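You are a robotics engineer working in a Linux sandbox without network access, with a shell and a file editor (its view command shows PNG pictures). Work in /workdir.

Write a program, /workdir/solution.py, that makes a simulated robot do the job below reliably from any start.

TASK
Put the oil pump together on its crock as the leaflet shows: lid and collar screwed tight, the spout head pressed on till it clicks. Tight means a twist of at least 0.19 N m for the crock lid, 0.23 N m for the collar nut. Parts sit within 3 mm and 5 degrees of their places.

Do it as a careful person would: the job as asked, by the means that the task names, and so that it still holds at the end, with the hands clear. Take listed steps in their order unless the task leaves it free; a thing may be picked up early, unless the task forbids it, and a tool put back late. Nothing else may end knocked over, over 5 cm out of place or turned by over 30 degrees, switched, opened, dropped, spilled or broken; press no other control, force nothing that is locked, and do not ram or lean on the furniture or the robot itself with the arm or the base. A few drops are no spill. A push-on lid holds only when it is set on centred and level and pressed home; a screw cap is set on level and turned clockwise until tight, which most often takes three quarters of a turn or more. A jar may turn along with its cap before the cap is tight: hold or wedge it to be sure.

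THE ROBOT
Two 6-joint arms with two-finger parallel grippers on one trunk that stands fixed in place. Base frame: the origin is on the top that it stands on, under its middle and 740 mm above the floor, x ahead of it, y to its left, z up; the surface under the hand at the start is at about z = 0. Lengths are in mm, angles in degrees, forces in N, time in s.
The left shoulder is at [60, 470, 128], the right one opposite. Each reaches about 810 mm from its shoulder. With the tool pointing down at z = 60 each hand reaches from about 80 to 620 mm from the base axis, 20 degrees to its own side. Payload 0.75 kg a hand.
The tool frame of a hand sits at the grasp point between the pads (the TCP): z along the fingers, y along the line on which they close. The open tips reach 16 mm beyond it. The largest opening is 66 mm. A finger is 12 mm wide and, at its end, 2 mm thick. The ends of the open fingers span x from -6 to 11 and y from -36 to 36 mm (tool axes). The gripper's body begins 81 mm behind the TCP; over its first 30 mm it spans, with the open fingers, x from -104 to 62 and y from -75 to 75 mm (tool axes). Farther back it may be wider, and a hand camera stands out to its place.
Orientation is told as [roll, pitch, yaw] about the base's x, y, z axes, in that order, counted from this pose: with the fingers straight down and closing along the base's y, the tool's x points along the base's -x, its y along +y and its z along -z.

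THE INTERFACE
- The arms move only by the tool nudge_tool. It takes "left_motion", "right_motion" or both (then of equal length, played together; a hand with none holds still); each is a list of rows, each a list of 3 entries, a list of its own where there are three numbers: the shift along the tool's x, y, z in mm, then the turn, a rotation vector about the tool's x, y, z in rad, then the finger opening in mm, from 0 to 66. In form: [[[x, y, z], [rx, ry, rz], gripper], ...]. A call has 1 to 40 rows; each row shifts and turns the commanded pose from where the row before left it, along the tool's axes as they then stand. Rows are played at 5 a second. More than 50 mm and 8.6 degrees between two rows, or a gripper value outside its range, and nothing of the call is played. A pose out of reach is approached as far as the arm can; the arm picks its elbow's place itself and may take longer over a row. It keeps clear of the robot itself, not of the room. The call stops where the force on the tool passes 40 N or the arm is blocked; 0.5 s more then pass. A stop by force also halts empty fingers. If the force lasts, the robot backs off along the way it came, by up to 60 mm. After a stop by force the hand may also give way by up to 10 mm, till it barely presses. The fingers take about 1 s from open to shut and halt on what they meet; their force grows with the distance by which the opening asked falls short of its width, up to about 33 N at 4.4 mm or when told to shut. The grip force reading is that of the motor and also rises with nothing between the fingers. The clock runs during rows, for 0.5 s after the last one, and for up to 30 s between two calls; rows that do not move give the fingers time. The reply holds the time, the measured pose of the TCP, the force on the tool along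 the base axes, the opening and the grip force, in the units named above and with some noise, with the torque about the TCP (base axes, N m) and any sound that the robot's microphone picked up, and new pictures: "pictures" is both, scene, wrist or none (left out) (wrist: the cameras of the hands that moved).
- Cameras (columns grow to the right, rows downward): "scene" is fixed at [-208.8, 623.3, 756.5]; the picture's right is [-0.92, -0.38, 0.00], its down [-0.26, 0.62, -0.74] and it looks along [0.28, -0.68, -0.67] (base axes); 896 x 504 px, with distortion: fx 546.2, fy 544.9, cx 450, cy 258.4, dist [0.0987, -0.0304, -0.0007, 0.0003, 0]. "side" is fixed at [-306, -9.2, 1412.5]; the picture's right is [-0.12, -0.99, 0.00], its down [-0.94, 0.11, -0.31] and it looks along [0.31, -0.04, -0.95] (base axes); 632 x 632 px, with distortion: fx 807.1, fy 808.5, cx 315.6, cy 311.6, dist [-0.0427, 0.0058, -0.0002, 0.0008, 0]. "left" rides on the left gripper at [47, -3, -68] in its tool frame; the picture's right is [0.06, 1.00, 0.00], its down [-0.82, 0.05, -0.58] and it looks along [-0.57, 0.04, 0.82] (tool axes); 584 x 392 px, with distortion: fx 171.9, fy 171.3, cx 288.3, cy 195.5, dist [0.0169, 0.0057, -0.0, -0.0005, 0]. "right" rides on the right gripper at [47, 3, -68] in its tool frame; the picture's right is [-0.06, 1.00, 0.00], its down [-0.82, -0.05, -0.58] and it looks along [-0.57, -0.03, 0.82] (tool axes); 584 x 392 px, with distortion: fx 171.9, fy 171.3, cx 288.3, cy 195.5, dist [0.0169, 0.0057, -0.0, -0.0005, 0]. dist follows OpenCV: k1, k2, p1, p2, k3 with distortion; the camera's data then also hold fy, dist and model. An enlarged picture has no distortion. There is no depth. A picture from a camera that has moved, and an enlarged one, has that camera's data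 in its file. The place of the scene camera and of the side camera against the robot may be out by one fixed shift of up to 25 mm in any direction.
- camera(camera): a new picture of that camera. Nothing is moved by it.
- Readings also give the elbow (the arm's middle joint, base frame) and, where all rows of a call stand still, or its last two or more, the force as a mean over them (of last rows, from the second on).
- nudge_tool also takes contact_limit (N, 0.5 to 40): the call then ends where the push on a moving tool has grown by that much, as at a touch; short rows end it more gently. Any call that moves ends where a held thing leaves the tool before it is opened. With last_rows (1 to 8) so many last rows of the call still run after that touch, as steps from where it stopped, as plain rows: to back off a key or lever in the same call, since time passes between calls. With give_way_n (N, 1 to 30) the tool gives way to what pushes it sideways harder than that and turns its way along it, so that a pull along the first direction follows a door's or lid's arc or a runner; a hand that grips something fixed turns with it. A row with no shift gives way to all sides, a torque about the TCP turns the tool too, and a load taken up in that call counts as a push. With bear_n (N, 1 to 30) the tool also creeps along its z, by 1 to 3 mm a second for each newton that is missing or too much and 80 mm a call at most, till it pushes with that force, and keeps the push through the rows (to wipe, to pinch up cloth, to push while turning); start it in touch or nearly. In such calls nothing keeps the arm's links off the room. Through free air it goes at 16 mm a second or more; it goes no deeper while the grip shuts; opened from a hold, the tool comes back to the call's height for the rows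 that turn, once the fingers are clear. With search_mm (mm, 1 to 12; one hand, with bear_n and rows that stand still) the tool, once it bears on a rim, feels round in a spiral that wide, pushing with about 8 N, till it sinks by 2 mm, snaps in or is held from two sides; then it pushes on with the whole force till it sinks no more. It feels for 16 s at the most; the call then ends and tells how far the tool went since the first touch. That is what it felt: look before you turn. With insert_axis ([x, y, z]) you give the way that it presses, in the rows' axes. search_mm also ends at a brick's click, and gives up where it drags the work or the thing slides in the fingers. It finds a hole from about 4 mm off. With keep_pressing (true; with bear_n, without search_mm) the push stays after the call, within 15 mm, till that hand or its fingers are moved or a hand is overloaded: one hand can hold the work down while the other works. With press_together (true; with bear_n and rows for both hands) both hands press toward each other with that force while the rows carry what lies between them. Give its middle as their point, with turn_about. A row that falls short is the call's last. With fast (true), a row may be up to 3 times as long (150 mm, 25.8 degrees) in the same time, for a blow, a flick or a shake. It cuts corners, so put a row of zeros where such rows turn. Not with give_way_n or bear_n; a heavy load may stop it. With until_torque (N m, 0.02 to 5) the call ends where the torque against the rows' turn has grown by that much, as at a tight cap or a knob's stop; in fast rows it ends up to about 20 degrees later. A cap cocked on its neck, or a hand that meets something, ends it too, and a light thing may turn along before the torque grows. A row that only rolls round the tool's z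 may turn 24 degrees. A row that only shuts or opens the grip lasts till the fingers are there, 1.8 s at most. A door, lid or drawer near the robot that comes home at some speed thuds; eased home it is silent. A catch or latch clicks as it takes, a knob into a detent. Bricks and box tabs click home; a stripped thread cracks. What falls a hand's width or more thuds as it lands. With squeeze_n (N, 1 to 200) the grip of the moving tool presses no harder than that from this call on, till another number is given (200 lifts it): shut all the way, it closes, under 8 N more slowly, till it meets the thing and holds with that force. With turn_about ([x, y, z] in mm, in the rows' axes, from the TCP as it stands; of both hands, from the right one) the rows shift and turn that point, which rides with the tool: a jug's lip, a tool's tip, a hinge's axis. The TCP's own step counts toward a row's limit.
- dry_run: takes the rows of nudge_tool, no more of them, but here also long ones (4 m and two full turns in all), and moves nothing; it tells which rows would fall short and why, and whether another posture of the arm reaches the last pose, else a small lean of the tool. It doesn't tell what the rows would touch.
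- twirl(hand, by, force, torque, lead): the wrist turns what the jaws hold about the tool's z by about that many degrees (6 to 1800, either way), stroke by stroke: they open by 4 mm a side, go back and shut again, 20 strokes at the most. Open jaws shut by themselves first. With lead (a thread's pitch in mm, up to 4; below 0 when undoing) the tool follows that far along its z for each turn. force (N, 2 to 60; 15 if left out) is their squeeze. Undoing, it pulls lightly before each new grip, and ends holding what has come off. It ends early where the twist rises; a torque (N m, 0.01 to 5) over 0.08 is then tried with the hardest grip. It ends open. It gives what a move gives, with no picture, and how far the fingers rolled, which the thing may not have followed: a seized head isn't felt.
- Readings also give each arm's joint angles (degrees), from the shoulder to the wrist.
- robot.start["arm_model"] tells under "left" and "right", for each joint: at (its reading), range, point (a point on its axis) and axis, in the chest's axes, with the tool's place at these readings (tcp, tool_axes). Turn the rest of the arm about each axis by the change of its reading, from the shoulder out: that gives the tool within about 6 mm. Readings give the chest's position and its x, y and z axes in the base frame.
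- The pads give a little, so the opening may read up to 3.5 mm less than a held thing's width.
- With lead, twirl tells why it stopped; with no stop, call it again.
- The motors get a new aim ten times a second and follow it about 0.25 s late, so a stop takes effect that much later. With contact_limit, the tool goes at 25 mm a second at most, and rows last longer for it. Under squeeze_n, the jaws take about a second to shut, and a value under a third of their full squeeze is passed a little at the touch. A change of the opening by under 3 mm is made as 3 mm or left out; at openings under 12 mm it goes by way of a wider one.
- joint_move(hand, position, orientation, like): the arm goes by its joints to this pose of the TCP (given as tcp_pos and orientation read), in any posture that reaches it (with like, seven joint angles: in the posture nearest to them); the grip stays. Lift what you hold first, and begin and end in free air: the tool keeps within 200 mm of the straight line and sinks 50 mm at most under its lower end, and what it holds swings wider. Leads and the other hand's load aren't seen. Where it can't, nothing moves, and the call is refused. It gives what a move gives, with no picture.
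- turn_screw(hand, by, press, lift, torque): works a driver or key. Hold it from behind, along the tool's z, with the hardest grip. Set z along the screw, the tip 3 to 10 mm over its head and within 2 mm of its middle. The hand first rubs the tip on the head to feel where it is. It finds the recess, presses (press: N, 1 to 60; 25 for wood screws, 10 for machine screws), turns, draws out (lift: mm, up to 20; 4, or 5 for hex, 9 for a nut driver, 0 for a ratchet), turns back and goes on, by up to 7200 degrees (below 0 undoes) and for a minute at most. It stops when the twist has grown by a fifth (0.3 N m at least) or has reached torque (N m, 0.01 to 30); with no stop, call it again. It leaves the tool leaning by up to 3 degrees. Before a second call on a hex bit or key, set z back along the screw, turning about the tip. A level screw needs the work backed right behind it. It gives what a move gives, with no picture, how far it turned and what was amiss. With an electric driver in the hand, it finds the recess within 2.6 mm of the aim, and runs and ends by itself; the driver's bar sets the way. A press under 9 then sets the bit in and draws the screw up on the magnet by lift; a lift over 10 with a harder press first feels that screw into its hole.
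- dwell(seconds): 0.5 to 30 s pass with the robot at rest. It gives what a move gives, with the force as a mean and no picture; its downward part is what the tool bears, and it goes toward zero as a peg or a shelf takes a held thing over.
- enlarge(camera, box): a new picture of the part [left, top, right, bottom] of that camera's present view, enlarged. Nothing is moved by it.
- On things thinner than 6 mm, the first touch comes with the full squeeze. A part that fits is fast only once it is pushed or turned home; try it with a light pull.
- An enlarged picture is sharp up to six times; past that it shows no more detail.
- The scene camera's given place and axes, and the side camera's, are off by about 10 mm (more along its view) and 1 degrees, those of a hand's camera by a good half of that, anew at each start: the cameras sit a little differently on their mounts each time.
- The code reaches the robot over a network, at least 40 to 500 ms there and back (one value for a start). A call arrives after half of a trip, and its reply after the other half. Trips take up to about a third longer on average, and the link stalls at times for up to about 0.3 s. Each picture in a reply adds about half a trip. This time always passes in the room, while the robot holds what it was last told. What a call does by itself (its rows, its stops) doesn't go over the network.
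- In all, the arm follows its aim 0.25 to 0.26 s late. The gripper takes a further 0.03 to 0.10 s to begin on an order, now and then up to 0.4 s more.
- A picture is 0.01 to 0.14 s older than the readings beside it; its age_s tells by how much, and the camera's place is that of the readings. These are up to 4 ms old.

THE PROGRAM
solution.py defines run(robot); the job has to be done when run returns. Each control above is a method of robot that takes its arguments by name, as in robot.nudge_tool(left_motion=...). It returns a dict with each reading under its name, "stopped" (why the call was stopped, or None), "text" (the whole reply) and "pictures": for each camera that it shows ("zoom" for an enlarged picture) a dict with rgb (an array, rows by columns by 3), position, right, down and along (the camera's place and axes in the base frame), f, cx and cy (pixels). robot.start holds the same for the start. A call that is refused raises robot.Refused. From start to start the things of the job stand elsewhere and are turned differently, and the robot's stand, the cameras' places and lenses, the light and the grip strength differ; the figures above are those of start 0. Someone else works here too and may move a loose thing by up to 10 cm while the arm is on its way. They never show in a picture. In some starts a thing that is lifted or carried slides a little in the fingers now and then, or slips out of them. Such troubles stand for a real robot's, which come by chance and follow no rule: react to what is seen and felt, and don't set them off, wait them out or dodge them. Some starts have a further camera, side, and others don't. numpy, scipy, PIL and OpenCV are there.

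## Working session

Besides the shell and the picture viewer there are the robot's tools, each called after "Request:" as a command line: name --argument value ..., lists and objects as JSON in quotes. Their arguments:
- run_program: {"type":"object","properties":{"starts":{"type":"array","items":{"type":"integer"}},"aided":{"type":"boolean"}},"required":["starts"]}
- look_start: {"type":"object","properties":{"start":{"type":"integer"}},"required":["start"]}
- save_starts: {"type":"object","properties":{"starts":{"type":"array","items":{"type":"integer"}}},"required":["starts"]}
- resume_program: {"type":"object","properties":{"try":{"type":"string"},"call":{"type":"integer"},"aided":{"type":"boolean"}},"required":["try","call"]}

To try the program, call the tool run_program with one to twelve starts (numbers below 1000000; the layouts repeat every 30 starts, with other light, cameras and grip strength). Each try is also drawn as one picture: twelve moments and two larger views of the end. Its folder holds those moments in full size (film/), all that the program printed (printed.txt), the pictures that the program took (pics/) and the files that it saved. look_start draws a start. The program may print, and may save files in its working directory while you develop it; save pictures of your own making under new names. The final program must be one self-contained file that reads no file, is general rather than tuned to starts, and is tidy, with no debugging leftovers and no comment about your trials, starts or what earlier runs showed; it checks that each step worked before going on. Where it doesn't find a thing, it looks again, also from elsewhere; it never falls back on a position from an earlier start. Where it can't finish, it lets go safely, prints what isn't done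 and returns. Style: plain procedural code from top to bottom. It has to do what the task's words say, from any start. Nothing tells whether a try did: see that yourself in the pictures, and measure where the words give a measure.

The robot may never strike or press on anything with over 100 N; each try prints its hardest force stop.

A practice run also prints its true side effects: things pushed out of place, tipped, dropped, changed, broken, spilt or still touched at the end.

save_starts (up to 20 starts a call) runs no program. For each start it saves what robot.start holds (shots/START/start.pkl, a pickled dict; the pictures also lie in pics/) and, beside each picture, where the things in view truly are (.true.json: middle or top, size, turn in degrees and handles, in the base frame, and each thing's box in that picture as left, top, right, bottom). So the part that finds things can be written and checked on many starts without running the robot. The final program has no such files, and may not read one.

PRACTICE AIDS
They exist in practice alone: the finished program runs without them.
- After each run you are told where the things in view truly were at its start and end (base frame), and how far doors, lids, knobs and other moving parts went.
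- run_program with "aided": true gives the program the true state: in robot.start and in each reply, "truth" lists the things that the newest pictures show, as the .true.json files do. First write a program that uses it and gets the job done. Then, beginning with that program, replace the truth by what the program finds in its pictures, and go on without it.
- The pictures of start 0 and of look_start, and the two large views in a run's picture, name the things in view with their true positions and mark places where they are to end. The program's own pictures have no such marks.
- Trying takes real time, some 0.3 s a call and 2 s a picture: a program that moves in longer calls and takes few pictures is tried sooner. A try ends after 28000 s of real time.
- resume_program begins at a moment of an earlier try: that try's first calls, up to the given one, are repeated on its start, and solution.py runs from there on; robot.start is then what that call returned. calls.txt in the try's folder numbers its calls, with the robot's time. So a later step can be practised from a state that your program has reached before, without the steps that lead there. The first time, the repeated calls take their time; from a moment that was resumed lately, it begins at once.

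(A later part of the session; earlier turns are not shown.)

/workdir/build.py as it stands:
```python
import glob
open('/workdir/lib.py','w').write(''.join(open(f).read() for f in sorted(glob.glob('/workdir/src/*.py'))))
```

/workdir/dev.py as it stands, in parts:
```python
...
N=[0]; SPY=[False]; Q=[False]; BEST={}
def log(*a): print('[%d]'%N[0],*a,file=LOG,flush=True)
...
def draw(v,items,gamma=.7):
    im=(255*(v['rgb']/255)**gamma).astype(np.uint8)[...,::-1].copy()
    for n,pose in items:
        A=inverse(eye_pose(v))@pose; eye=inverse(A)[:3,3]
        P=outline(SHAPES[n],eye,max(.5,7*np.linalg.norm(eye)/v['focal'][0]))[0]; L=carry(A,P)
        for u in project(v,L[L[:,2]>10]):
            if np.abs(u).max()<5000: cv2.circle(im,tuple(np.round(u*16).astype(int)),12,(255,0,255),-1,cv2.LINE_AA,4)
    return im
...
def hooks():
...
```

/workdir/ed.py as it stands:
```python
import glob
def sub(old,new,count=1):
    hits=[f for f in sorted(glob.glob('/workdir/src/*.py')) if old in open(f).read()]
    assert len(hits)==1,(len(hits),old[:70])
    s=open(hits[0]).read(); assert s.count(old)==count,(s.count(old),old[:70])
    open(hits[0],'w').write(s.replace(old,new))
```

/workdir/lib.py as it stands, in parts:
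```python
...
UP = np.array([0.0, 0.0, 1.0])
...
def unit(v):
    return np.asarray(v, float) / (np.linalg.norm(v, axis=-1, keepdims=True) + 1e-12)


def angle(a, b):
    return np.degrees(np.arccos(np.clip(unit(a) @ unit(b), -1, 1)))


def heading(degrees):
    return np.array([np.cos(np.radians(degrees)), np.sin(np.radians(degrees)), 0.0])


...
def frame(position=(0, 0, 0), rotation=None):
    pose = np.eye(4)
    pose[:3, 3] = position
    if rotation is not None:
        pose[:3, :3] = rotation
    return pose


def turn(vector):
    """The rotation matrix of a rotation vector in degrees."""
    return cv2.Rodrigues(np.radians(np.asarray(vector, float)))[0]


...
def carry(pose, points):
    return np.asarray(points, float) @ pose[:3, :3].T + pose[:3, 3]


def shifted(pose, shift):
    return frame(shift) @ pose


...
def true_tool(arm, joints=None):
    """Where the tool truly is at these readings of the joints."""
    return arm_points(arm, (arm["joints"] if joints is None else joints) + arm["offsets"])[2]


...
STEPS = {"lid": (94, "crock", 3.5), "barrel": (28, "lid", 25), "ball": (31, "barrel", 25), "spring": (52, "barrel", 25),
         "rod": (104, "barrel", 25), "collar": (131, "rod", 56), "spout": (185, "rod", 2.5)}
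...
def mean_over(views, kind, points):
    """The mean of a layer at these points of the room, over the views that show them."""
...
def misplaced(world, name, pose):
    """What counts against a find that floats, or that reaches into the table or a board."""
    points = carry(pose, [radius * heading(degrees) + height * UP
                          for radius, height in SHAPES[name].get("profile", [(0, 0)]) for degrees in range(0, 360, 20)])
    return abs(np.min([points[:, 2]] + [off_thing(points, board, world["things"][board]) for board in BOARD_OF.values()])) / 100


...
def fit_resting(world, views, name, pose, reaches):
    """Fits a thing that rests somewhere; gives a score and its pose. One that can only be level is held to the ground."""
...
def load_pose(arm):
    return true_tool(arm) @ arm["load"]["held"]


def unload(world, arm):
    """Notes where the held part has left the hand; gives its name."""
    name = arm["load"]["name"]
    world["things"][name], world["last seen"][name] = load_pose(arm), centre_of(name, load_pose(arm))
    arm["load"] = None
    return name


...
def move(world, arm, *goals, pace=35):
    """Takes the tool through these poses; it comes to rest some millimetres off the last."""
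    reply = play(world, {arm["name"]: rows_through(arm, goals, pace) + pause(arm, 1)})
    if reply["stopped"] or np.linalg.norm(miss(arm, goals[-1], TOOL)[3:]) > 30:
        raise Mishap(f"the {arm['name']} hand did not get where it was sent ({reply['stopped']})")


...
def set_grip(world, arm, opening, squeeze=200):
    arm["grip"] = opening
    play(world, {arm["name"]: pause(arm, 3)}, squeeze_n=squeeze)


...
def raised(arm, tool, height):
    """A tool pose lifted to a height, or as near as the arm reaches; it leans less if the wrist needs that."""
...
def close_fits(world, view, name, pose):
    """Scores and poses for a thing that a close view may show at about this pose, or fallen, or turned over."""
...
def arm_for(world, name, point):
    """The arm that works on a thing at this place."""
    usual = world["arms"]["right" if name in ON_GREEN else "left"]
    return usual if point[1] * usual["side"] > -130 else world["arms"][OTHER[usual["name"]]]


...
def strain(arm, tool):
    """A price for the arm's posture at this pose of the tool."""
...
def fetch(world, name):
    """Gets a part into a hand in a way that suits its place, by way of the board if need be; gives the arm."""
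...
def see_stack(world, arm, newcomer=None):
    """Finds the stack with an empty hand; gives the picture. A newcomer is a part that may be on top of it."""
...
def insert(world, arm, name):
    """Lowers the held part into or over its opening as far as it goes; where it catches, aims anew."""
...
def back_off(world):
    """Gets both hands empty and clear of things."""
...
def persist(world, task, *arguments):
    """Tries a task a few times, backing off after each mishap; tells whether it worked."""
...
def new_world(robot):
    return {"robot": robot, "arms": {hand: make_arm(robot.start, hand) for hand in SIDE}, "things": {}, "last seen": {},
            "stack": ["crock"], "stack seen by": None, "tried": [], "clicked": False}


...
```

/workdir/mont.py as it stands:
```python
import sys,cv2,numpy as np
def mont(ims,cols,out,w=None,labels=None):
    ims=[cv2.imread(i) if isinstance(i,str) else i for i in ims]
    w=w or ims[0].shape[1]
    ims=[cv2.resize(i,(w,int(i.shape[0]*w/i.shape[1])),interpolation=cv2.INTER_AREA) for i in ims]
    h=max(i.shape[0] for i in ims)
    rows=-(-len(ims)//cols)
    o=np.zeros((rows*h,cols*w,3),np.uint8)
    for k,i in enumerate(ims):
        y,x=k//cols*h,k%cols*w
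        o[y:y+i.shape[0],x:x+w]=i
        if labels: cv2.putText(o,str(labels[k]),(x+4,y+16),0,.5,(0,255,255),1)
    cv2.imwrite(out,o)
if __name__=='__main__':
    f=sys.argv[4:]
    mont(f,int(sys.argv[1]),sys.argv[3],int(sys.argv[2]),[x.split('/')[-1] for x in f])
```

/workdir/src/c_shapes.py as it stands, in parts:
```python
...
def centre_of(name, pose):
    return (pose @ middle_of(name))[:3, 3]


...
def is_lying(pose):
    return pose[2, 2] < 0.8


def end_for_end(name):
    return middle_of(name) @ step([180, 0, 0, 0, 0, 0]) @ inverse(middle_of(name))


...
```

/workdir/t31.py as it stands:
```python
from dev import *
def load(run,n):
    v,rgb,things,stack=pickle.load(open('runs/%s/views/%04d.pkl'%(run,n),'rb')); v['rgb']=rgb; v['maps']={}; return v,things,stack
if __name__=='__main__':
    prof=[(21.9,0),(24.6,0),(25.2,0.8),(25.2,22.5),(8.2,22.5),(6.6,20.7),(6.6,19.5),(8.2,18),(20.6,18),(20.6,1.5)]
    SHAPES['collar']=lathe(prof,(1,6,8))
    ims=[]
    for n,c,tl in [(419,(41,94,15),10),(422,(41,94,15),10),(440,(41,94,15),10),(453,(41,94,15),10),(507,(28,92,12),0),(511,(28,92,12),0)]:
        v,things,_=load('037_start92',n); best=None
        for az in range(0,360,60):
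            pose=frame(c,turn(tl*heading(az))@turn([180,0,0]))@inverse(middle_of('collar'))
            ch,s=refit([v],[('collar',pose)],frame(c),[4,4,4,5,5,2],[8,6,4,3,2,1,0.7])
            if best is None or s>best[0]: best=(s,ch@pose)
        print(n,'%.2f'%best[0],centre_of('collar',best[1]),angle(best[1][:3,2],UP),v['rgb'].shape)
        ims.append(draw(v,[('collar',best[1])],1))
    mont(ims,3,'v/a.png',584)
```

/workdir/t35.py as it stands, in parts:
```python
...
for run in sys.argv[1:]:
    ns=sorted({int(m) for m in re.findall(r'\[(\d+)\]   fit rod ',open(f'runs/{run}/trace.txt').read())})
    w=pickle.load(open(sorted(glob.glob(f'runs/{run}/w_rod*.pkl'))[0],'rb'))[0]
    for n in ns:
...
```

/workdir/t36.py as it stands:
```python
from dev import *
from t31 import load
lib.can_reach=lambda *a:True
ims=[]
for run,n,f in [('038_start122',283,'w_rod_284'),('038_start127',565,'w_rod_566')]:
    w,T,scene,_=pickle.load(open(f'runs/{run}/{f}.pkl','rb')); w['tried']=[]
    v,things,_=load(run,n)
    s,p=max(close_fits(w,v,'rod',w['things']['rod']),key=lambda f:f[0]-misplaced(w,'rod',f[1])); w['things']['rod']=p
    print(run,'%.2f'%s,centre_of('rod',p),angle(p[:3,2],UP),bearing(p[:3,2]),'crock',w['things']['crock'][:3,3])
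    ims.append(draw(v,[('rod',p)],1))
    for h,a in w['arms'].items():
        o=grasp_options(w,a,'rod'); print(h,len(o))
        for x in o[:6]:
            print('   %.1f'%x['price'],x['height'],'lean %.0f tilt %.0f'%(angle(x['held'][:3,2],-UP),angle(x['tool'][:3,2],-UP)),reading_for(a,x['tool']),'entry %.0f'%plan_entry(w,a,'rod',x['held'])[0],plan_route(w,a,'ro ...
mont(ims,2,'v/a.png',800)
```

View /workdir/v/a.png

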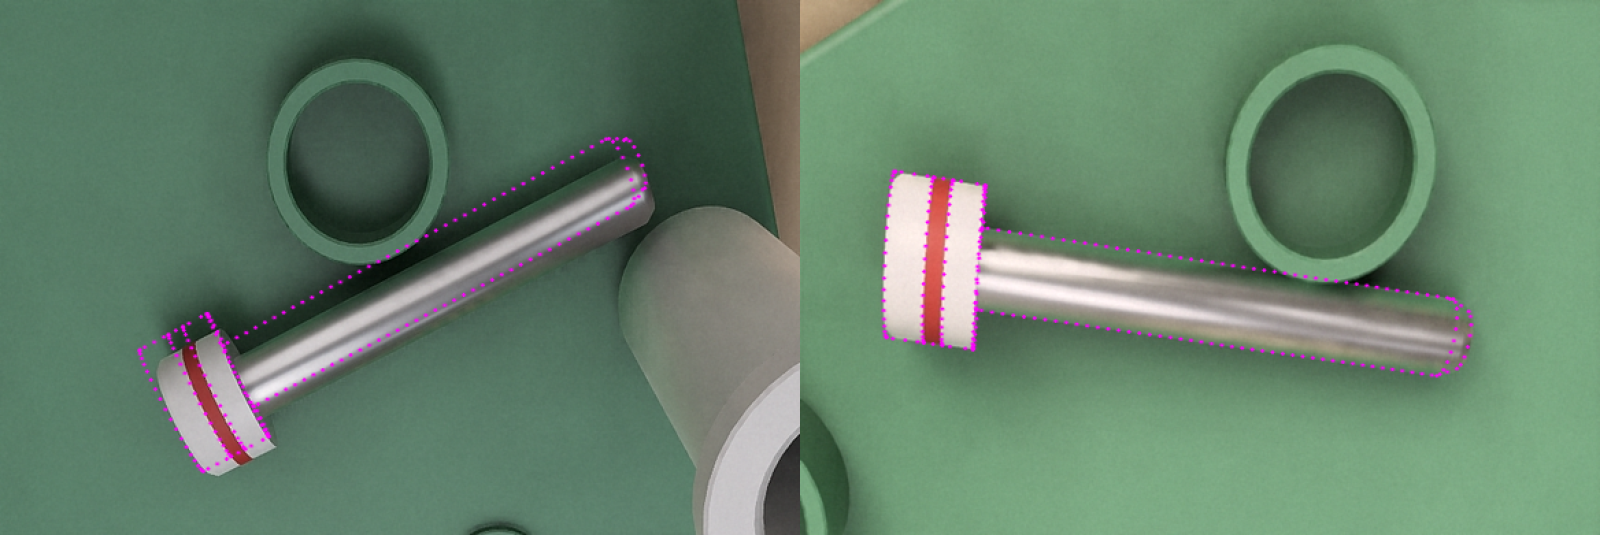

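```bash
cd /workdir; python - <<'E'
from ed import sub
sub('''        starts += [(0.1, pose @ other) for other in (frame(8 * UP), frame(-8 * UP), end_for_end(name))]
''','''        ways = 8 * pose[:3, 2], 4 * np.cross(pose[:3, 2], UP)
        starts += [(0.1, shifted(pose, sign * way)) for way in ways for sign in (-1, 1)] + [(0.1, pose @ end_for_end(name))]
''')
sub('''"rod": [(82, 8, 12, 0), (82, 13, 12, 3), (60, 13, 12, 12)],''','''"rod": [(82, 8, 12, 0), (82, 13, 12, 3), (60, 13, 12, 12), (44, 13, 12, 18), (27, 13, 12, 25)],''')
E
python build.py; python t36.py; cat > t37.py <<'E'
from dev import *
from t31 import load
import glob,re
ims=[]
for run in sys.argv[1:]:
    tx=open(f'runs/{run}/trace.txt').read()
    old={}
    for n,s in re.findall(r'\[(\d+)\]   score rod 1 ([\d.]+) ',tx): old[int(n)]=max(old.get(int(n),0),float(s))
    w=pickle.load(open(sorted(glob.glob(f'runs/{run}/w_rod*.pkl'))[0],'rb'))[0]
    for n in sorted(old):
        v,things,stack=load(run,n)
        if 'rod' not in things or not is_lying(things['rod']): continue
        W=dict(w,things=things); fits=close_fits(W,v,'rod',things['rod']); k=max(range(len(fits)),key=lambda k:fits[k][0]-misplaced(W,'rod',fits[k][1])); s,p=fits[k]
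        print(run,n,'old %.2f new %.2f k%d'%(old[n],s,k),'shift',centre_of('rod',p)-centre_of('rod',things['rod']),'tilt %.0f->%.0f z %.1f'%(angle(things['rod'][:3,2],UP),angle(p[:3,2],UP),centre_of('rod',p)[2]),flush=True)
        if s<.9: im=draw(v,[('rod',p)],1); cv2.putText(im,run[-3:]+' %d'%n,(4,16),0,.5,(0,0,255),1); ims.append(im)
mont(ims[:16],4,'v/a.png',440)
E
timeout 500 python t37.py 038_start120 038_start123 038_start130 038_start131 038_start136 038_start138
```

```text
038_start122 0.98 [ 118.8 -261.8   17.6] 93.79490044103062 -174.8467929028344 crock [192.3 -19.9   1.5]
left 0
right 34
   49.8 27 lean 108 tilt 14 [ 59.8  -4.  138.6   9.3  54.7  45.7] entry 2019 (2019.2014569606706, 'straight')
   50.0 27 lean 108 tilt 17 [ 64.1   1.1 133.    3.1  61.8  56.3] entry 2019 (2019.2014569606706, 'straight')
   51.4 27 lean 108 tilt 18 [ 54.4  -8.1 144.   18.3  49.   31.5] entry 2019 (2019.2014569606706, 'straight')
   54.3 27 lean 108 tilt 24 [ 67.5   6.9 127.4  -1.2  69.4  64.2] entry 2019 (2019.2014569606706, 'straight')
   54.4 27 lean 96 tilt 21 [ 56.5 -18.7 154.6  23.1  33.1  27.8] entry 3 (2.5085384542075957, 'straight')
   55.9 27 lean 108 tilt 25 [ 47.7 -10.5 149.1  30.4  45.6  13.1] entry 2019 (2019.2014569606706, 'straight')
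038_start127 1.08 [ 140.5 -284.9   17.5] 94.33466778921756 143.82499792905108 crock [188.1 -23.6   0.2]
left 0
right 125
   37.8 44 lean 84 tilt 15 [ 73.   -5.2 140.   -7.1  55.1 107.7] entry 2 (1.7295680553103558, 'straight')
   39.3 27 lean 84 tilt 10 [ 71.7 -13.3 147.2 -12.1  46.7 110.2] entry 1 (1.3961306101731075, 'straight')
   40.0 27 lean 72 tilt 22 [ 82.3  -8.1 145.2 -23.   52.8 127.6] entry 1 (0.9878734845363843, 'straight')
   41.1 27 lean 84 tilt 15 [ 69.2  -6.2 140.8  -8.2  54.9 104.5] entry 1 (1.3961306101731084, 'straight')
   41.6 27 lean 96 tilt 2 [ 59.4 -15.4 148.4   2.7  43.9  88.1] entry 3 (2.9314133043928052, 'straight')
   41.9 44 lean 96 tilt 11 [ 62.8  -7.4 141.7   4.2  52.3  91.6] entry 2 (2.2304241326415655, 'straight')
038_start120 292 old 0.86 new 0.94 k0 shift [-0.3 -0.7  2.4] tilt 97->93 z 17.5
038_start120 351 old 0.95 new 1.00 k1 shift [-5.7  2.8 -2.1] tilt 94->94 z 14.1
038_start120 355 old 0.87 new 0.94 k0 shift [-0.9 -1.1  2.7] tilt 94->94 z 16.8
038_start120 403 old 0.97 new 1.02 k0 shift [-3.   0.4 -4.2] tilt 95->94 z 14.1
038_start120 407 old 0.83 new 0.94 k0 shift [-0.2 -1.2  3.8] tilt 94->93 z 17.7
038_start120 461 old 0.59 new 0.46 k0 shift [13.9 -6.3 -2.1] tilt 95->97 z 8.9
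038_start120 473 old 0.82 new 0.82 k1 shift [ 0.2 -0.7  4.1] tilt 94->94 z 16.8
038_start120 529 old 0.90 new 0.97 k1 shift [-2.8  1.1  1.8] tilt 94->94 z 14.0
038_start120 533 old 0.68 new 0.80 k0 shift [-1.1  1.   2.7] tilt 94->93 z 16.4
038_start120 547 old 0.71 new 0.80 k0 shift [ 0.1 -0.5  3.6] tilt 94->94 z 16.7
038_start123 272 old 0.89 new 0.98 k1 shift [ 0.2 -0.3  1. ] tilt 93->94 z 19.2
038_start123 276 old 1.08 new 1.07 k1 shift [-3.   5.1  6.4] tilt 104->92 z 17.1
038_start123 279 old 0.91 new 0.94 k1 shift [-2.8  4.2  2.3] tilt 94->94 z 18.9
038_start123 295 old 0.66 new 0.59 k7 shift [-7.   0.7  4.6] tilt 98->92 z 18.0
038_start123 296 old 0.64 new 0.69 k0 shift [-6.9  0.6  5.1] tilt 98->93 z 18.5
038_start123 307 old 0.88 new 0.93 k1 shift [-0.9 -0.5  1.8] tilt 93->93 z 18.5
038_start123 355 old 1.01 new 1.03 k1 shift [ 2.  -1.1 -0.9] tilt 95->93 z 17.6
038_start123 358 old 0.90 new 0.97 k1 shift [ 0.6 -0.3  1.8] tilt 93->95 z 19.2
038_start123 373 old 1.00 new 0.96 k0 shift [0.7 4.4 4.4] tilt 98->95 z 19.7
038_start123 377 old 0.88 new 0.77 k0 shift [-0.6 -1.7 -0.1] tilt 93->96 z 16.3
038_start123 429 old 0.80 new 0.70 k5 shift [1.2 7.2 2.9] tilt 93->95 z 17.1
038_start123 434 old 0.91 new 0.83 k4 shift [ 0.   5.  -2.5] tilt 92->94 z 16.1
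038_start130 618 old 0.86 new 1.02 k0 shift [ 2.  -2.3 -0. ] tilt 93->92 z 17.0
038_start130 634 old 1.08 new 1.07 k1 shift [-3.   3.2  4.5] tilt 102->92 z 16.9
038_start130 637 old 0.96 new 0.99 k1 shift [-0.6 -0.4  1.8] tilt 92->94 z 18.2
038_start130 686 old 1.09 new 1.09 k0 shift [ 0.4 -0.5 -1.3] tilt 95->93 z 16.9
038_start130 690 old 0.91 new 0.96 k0 shift [ 1.2 -1.1  0.3] tilt 93->95 z 17.0
038_start130 700 old 1.08 new 1.06 k1 shift [-4.1  4.4  2.9] tilt 98->92 z 16.6
038_start130 703 old 0.96 new 0.94 k4 shift [-2.7  3.3 -1.8] tilt 93->93 z 17.6
038_start130 753 old 0.77 new 0.81 k0 shift [ 5.   3.5 -1.3] tilt 93->93 z 16.9
038_start130 757 old 0.65 new 0.82 k1 shift [ 3.3  1.6 -6.9] tilt 100->94 z 15.9
038_start130 771 old 0.94 new 0.97 k0 shift [-0.5 -0.3  0.8] tilt 93->94 z 17.4
038_start131 368 old 1.08 new 1.03 k0 shift [ 0.4  0.4 -0.6] tilt 95->94 z 18.6
038_start131 418 old 1.14 new 1.14 k0 shift [ 1.1  1.5 -0.9] tilt 95->94 z 17.7
038_start131 421 old 1.04 new 1.02 k0 shift [ 0.5  0.  -0.6] tilt 94->95 z 18.0
038_start131 507 old 1.03 new 1.05 k1 shift [-0.   0.1 -0.7] tilt 98->98 z 14.1
038_start131 555 old 1.05 new 1.05 k0 shift [-1.7  0.3  0.4] tilt 98->98 z 14.5
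038_start131 569 old 1.01 new 1.04 k0 shift [ 3.   1.3 -0.5] tilt 99->98 z 14.2
038_start131 616 old 1.04 new 1.05 k1 shift [ 0.2 -0.4 -0. ] tilt 98->98 z 14.1
038_start131 666 old 1.06 new 1.04 k0 shift [-1.5  0.5  0.6] tilt 98->99 z 14.9
038_start136 313 old 1.05 new 1.10 k0 shift [ 1.6  1.2 -1. ] tilt 95->95 z 16.6
038_start136 360 old 0.70 new 1.01 k0 shift [-0.5  0.  -0.4] tilt 96->94 z 17.8
038_start136 400 old 1.04 new 1.08 k1 shift [ 1.4  0.9 -1.5] tilt 95->95 z 16.5
038_start136 447 old 0.73 new 1.00 k0 shift [-2.4  2.2 -0.7] tilt 95->95 z 17.7
038_start136 458 old 0.72 new 0.84 k0 shift [ 0.6 -0.2  0.6] tilt 95->94 z 18.2
038_start138 322 old 0.93 new 1.01 k0 shift [ 0.3 -2.1  0.7] tilt 90->90 z 12.5
038_start138 373 old 0.89 new 0.95 k0 shift [ 2.3 -0.1 -6.2] tilt 91->90 z 12.0
038_start138 377 old 0.90 new 0.98 k0 shift [ 0.1 -2.   0.4] tilt 90->89 z 12.4
038_start138 428 old 0.87 new 0.92 k1 shift [ -0.6   2.5 -17.3] tilt 92->90 z 14.1
038_start138 429 old 0.88 new 0.70 k1 shift [-2.1 -3.2 -1.8] tilt 92->91 z 29.6
038_start138 432 old 0.86 new 0.91 k1 shift [-0.5 -0.2  1.6] tilt 90->90 z 13.4
038_start138 436 old 0.99 new 0.96 k0 shift [ 0.9 -1.  -1. ] tilt 91->91 z 13.8
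038_start138 445 old 0.88 new 0.93 k0 shift [-0.6  0.8 -1.1] tilt 92->90 z 12.6
038_start138 449 old 0.90 new 0.97 k0 shift [ 0.5 -1.7 -0.3] tilt 91->90 z 12.3
038_start138 503 old 0.89 new 0.94 k0 shift [-0.8  0.1 -3.8] tilt 91->90 z 12.7
038_start138 507 old 0.85 new 0.95 k0 shift [ 0.4 -1.9 -0. ] tilt 91->89 z 12.8
```

View /workdir/v/a.png

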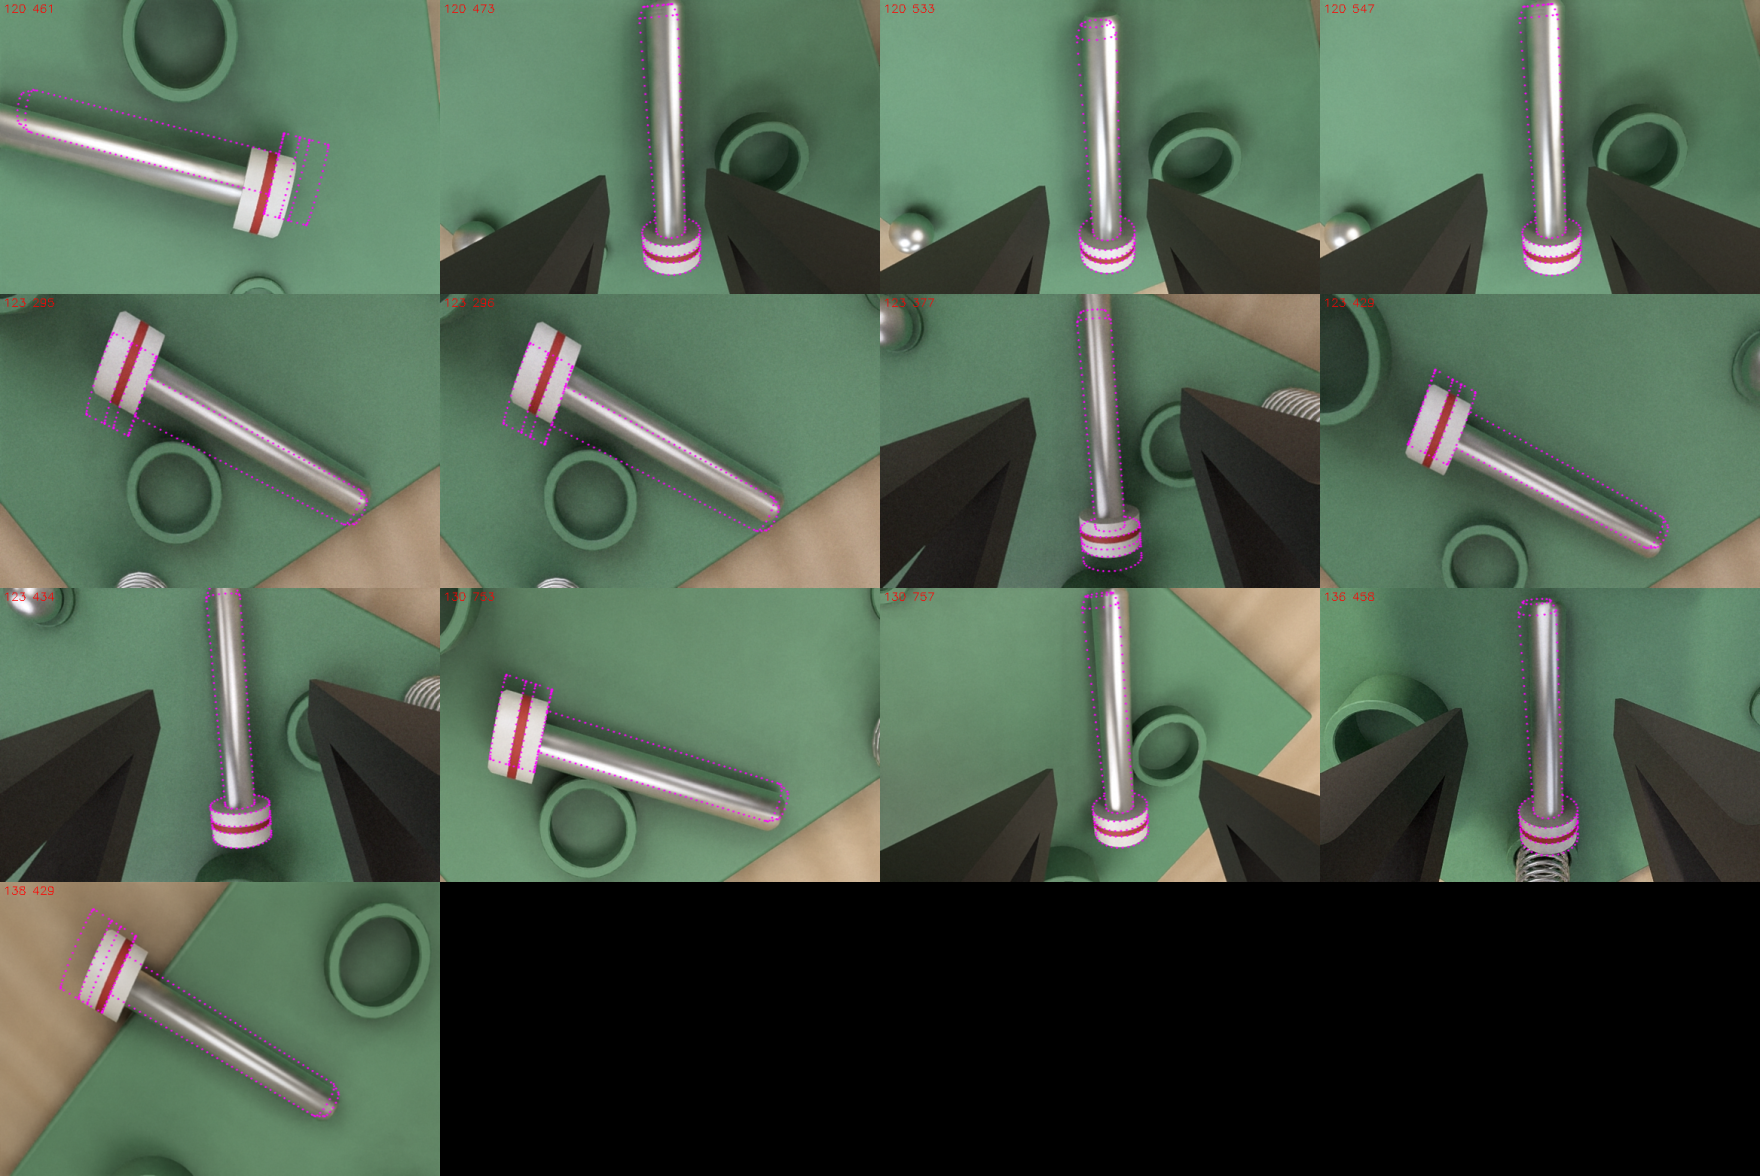

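```bash
cd /workdir; python - <<'E'
from ed import sub
sub('''        ways = 8 * pose[:3, 2], 4 * np.cross(pose[:3, 2], UP)
        starts += [(0.1, shifted(pose, sign * way)) for way in ways for sign in (-1, 1)] + [(0.1, pose @ end_for_end(name))]
''','''        starts += [(0.1, pose @ other) for other in (frame(8 * UP), frame(-8 * UP), end_for_end(name))]
        starts += [(0, moved_to_seal(view, pose))] if name == "rod" else []
''')
sub('''def close_fits(world, view, name, pose):''','''def moved_to_seal(view, pose):
    """The pose of a lying rod, shifted to where the view shows the red seal on its piston."""
    shifts = np.array([(x, y, 0.0) for x in range(-30, 31) for y in range(-30, 31)])
    red = mean_over([view], "red", carry(pose, 7.5 * UP) + 8 * UP + shifts)
    return shifted(pose, np.average(shifts, 0, red ** 4 + 1e-9))


def close_fits(world, view, name, pose):''')
E
python build.py; timeout 500 python t37.py 038_start120 038_start122 038_start123 038_start130 038_start136 038_start138 | awk '$6<0.9'
```

```text
038_start120 473 old 0.82 new 0.82 k1 shift [ 0.2 -0.7  4.1] tilt 94->94 z 16.8
038_start120 533 old 0.68 new 0.80 k0 shift [-1.1  1.   2.7] tilt 94->93 z 16.4
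038_start120 547 old 0.71 new 0.80 k0 shift [ 0.1 -0.5  3.6] tilt 94->94 z 16.7
038_start122 286 old 0.84 new 0.84 k0 shift [ 0.5  0.7 -4.7] tilt 101->101 z 14.5
038_start122 289 old 0.79 new 0.82 k0 shift [ 0.5  0.3 -3. ] tilt 101->100 z 17.2
038_start122 292 old 0.78 new 0.78 k1 shift [-0.5 -0.5  0.8] tilt 102->100 z 21.0
038_start122 297 old 0.60 new 0.52 k9 shift [-3.2 13.9 -3.7] tilt 102->98 z 22.5
038_start122 312 old 0.56 new 0.58 k9 shift [-3.8 13.7 -0.2] tilt 102->97 z 23.9
038_start122 326 old 0.80 new 0.55 k7 shift [-2.1  3.7 -5.5] tilt 101->90 z 18.0
038_start136 458 old 0.72 new 0.86 k9 shift [ 1.5  0.8 -0.6] tilt 95->94 z 17.0
```

View /workdir/v/a.png

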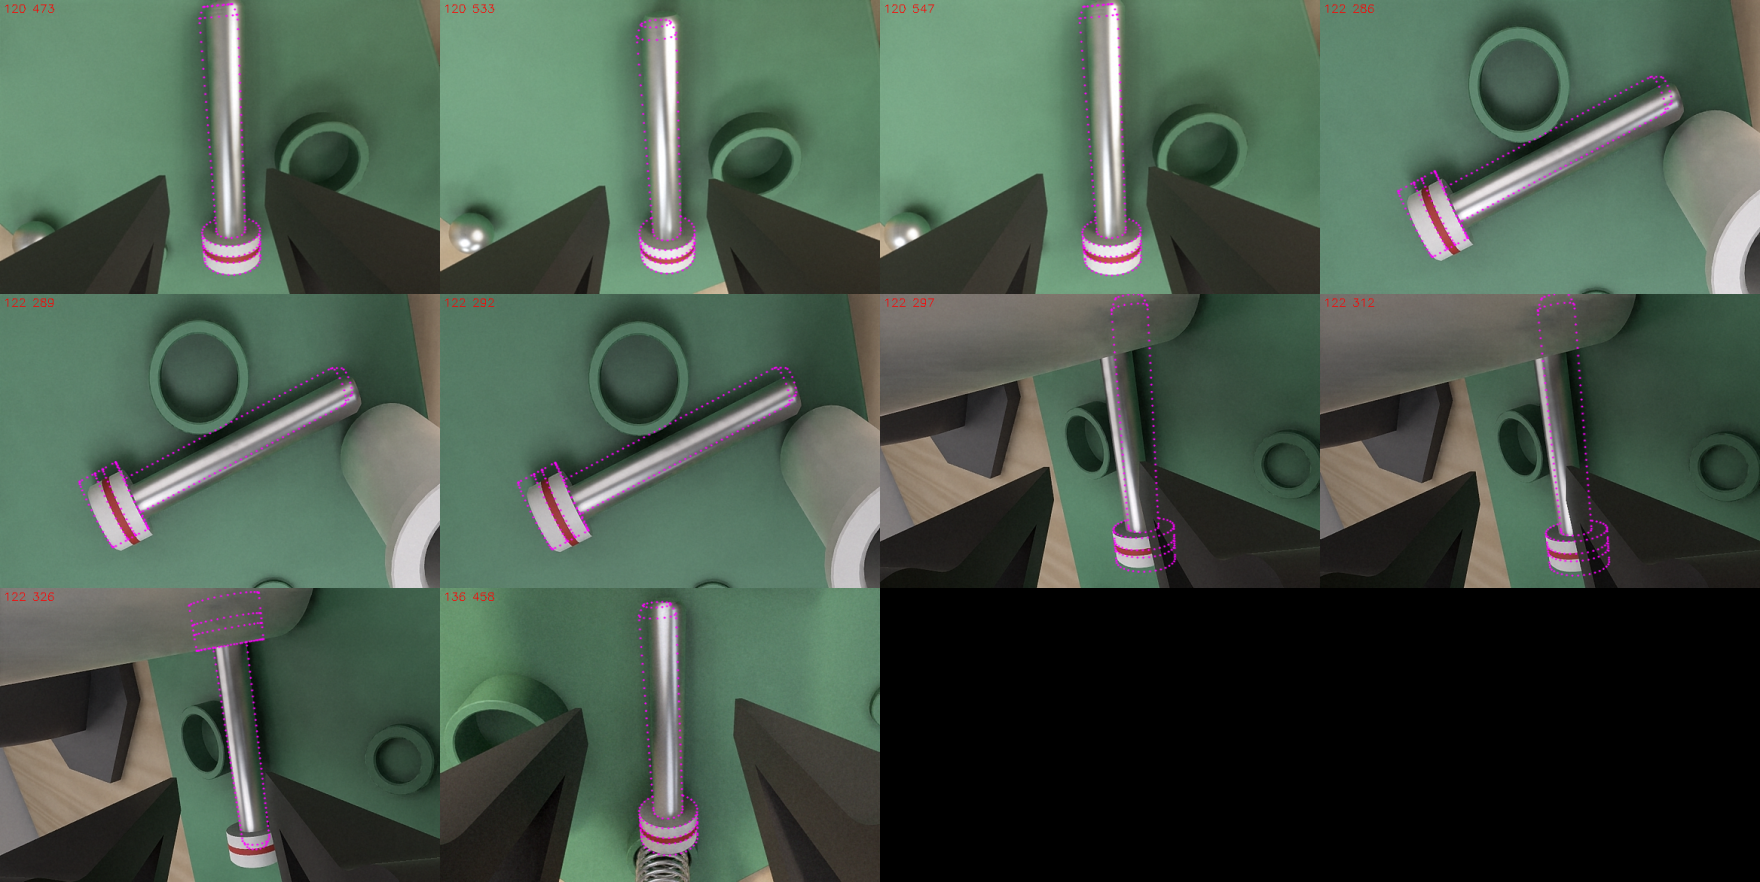

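```bash
cd /workdir; python - <<'E'
from ed import sub
sub('''        starts += [(0, moved_to_seal(view, pose))] if name == "rod" else []
''','''        if name == "rod":
            fits += [fit_resting(world, [view], name, moved_to_seal(view, pose), [4, 3, 2, 1, 0.7][k:]) for k in (0, 2)]
''')
E
python build.py; timeout 500 python t37.py 038_start120 038_start122 038_start123 038_start130 038_start136 038_start138 | awk '$6<0.9'
```

```text
038_start120 473 old 0.82 new 0.82 k0 shift [ 0.2 -0.7  4.2] tilt 94->94 z 16.9
038_start120 533 old 0.68 new 0.80 k2 shift [-1.1  1.   2.7] tilt 94->93 z 16.4
038_start120 547 old 0.71 new 0.80 k0 shift [ 0.1 -0.5  3.7] tilt 94->93 z 16.9
038_start122 286 old 0.84 new 0.82 k0 shift [-0.2  2.5 -6.3] tilt 101->93 z 12.9
038_start122 289 old 0.79 new 0.82 k2 shift [ 0.5  0.3 -3. ] tilt 101->100 z 17.2
038_start122 292 old 0.78 new 0.80 k0 shift [-0.3  1.9 -4.4] tilt 102->93 z 15.8
038_start122 297 old 0.60 new 0.52 k0 shift [ 1.5  8.1 -9. ] tilt 102->98 z 17.2
038_start122 312 old 0.56 new 0.57 k0 shift [-3.8 13.7 -0.2] tilt 102->97 z 23.9
038_start122 326 old 0.80 new 0.55 k9 shift [-2.1  3.7 -5.5] tilt 101->90 z 18.0
038_start136 458 old 0.72 new 0.85 k0 shift [ 1.4  0.8 -0.6] tilt 95->94 z 17.0
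```

```bash
cd /workdir; cat > drop2.py <<'E'
import sys; sys.path.insert(0,'/workdir')
import dev, lib
from dev import *
ALWAYS=['rod']; POOL=['lid','barrel','ball','spring','collar','spout']; PICK=2
def run(robot):
    hooks()
    w=lib.new_world(robot); rng=np.random.default_rng(int(abs(robot.start['left_force'][0]*1000+robot.start['left_tcp_pos'][0]*100+robot.start['right_tcp_pos'][1]*10)))
    chosen=ALWAYS+list(rng.choice(POOL,PICK,replace=False))
    try:
        lib.persist(w,lib.explore)
        def toss(w,name):
            if w['stack seen by'] is None: lib.see_stack(w,lib.arm_for(w,name,w['last seen'][name]))
            arm=lib.fetch(w,name); t=true_tool(arm); c=centre_of(name,load_pose(arm))
            if rng.random()<.5:
                up=shifted(t,rng.uniform(5,30)*UP); g=shifted(up,rng.uniform(0,12)*heading(rng.uniform(0,360))); lib.move(w,arm,up,g,pace=25)
            else:
                up=raised(arm,t,rng.uniform(150,230)); way=(w['things']['crock'][:3,3]-c)*[1,1,0]; way=unit(way)*rng.uniform(0,max(np.linalg.norm(way)-130,0))
                g=shifted(up,way); g=frame(g[:3,3],turn(rng.uniform(0,15)*heading(rng.uniform(0,360)))@g[:3,:3]); lib.move(w,arm,up,g if strain(arm,g)<20 else up,pace=25)
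            lib.unload(w,arm); lib.set_grip(w,arm,66); w['robot'].dwell(seconds=2); lib.back_off(w)
        for name in STEPS:
            if name in chosen:
                if not lib.persist(w,toss,name): print('TOSS FAILED',name)
                w['robot'].camera(camera='scene'); T=w['robot'].T[name]; print('--',name,'dropped',T['centre'],'tilt',T['tilt'],'call',N[0])
            if not lib.persist(w,lib.mount,name): print('FAILED',name); break
        else: print('DONE')
        lib.persist(w,lib.retire)
    except Exception: log(traceback.format_exc()); print(traceback.format_exc()[-900:])
E
cp drop2.py solution.py
```

```text
(no output)
```

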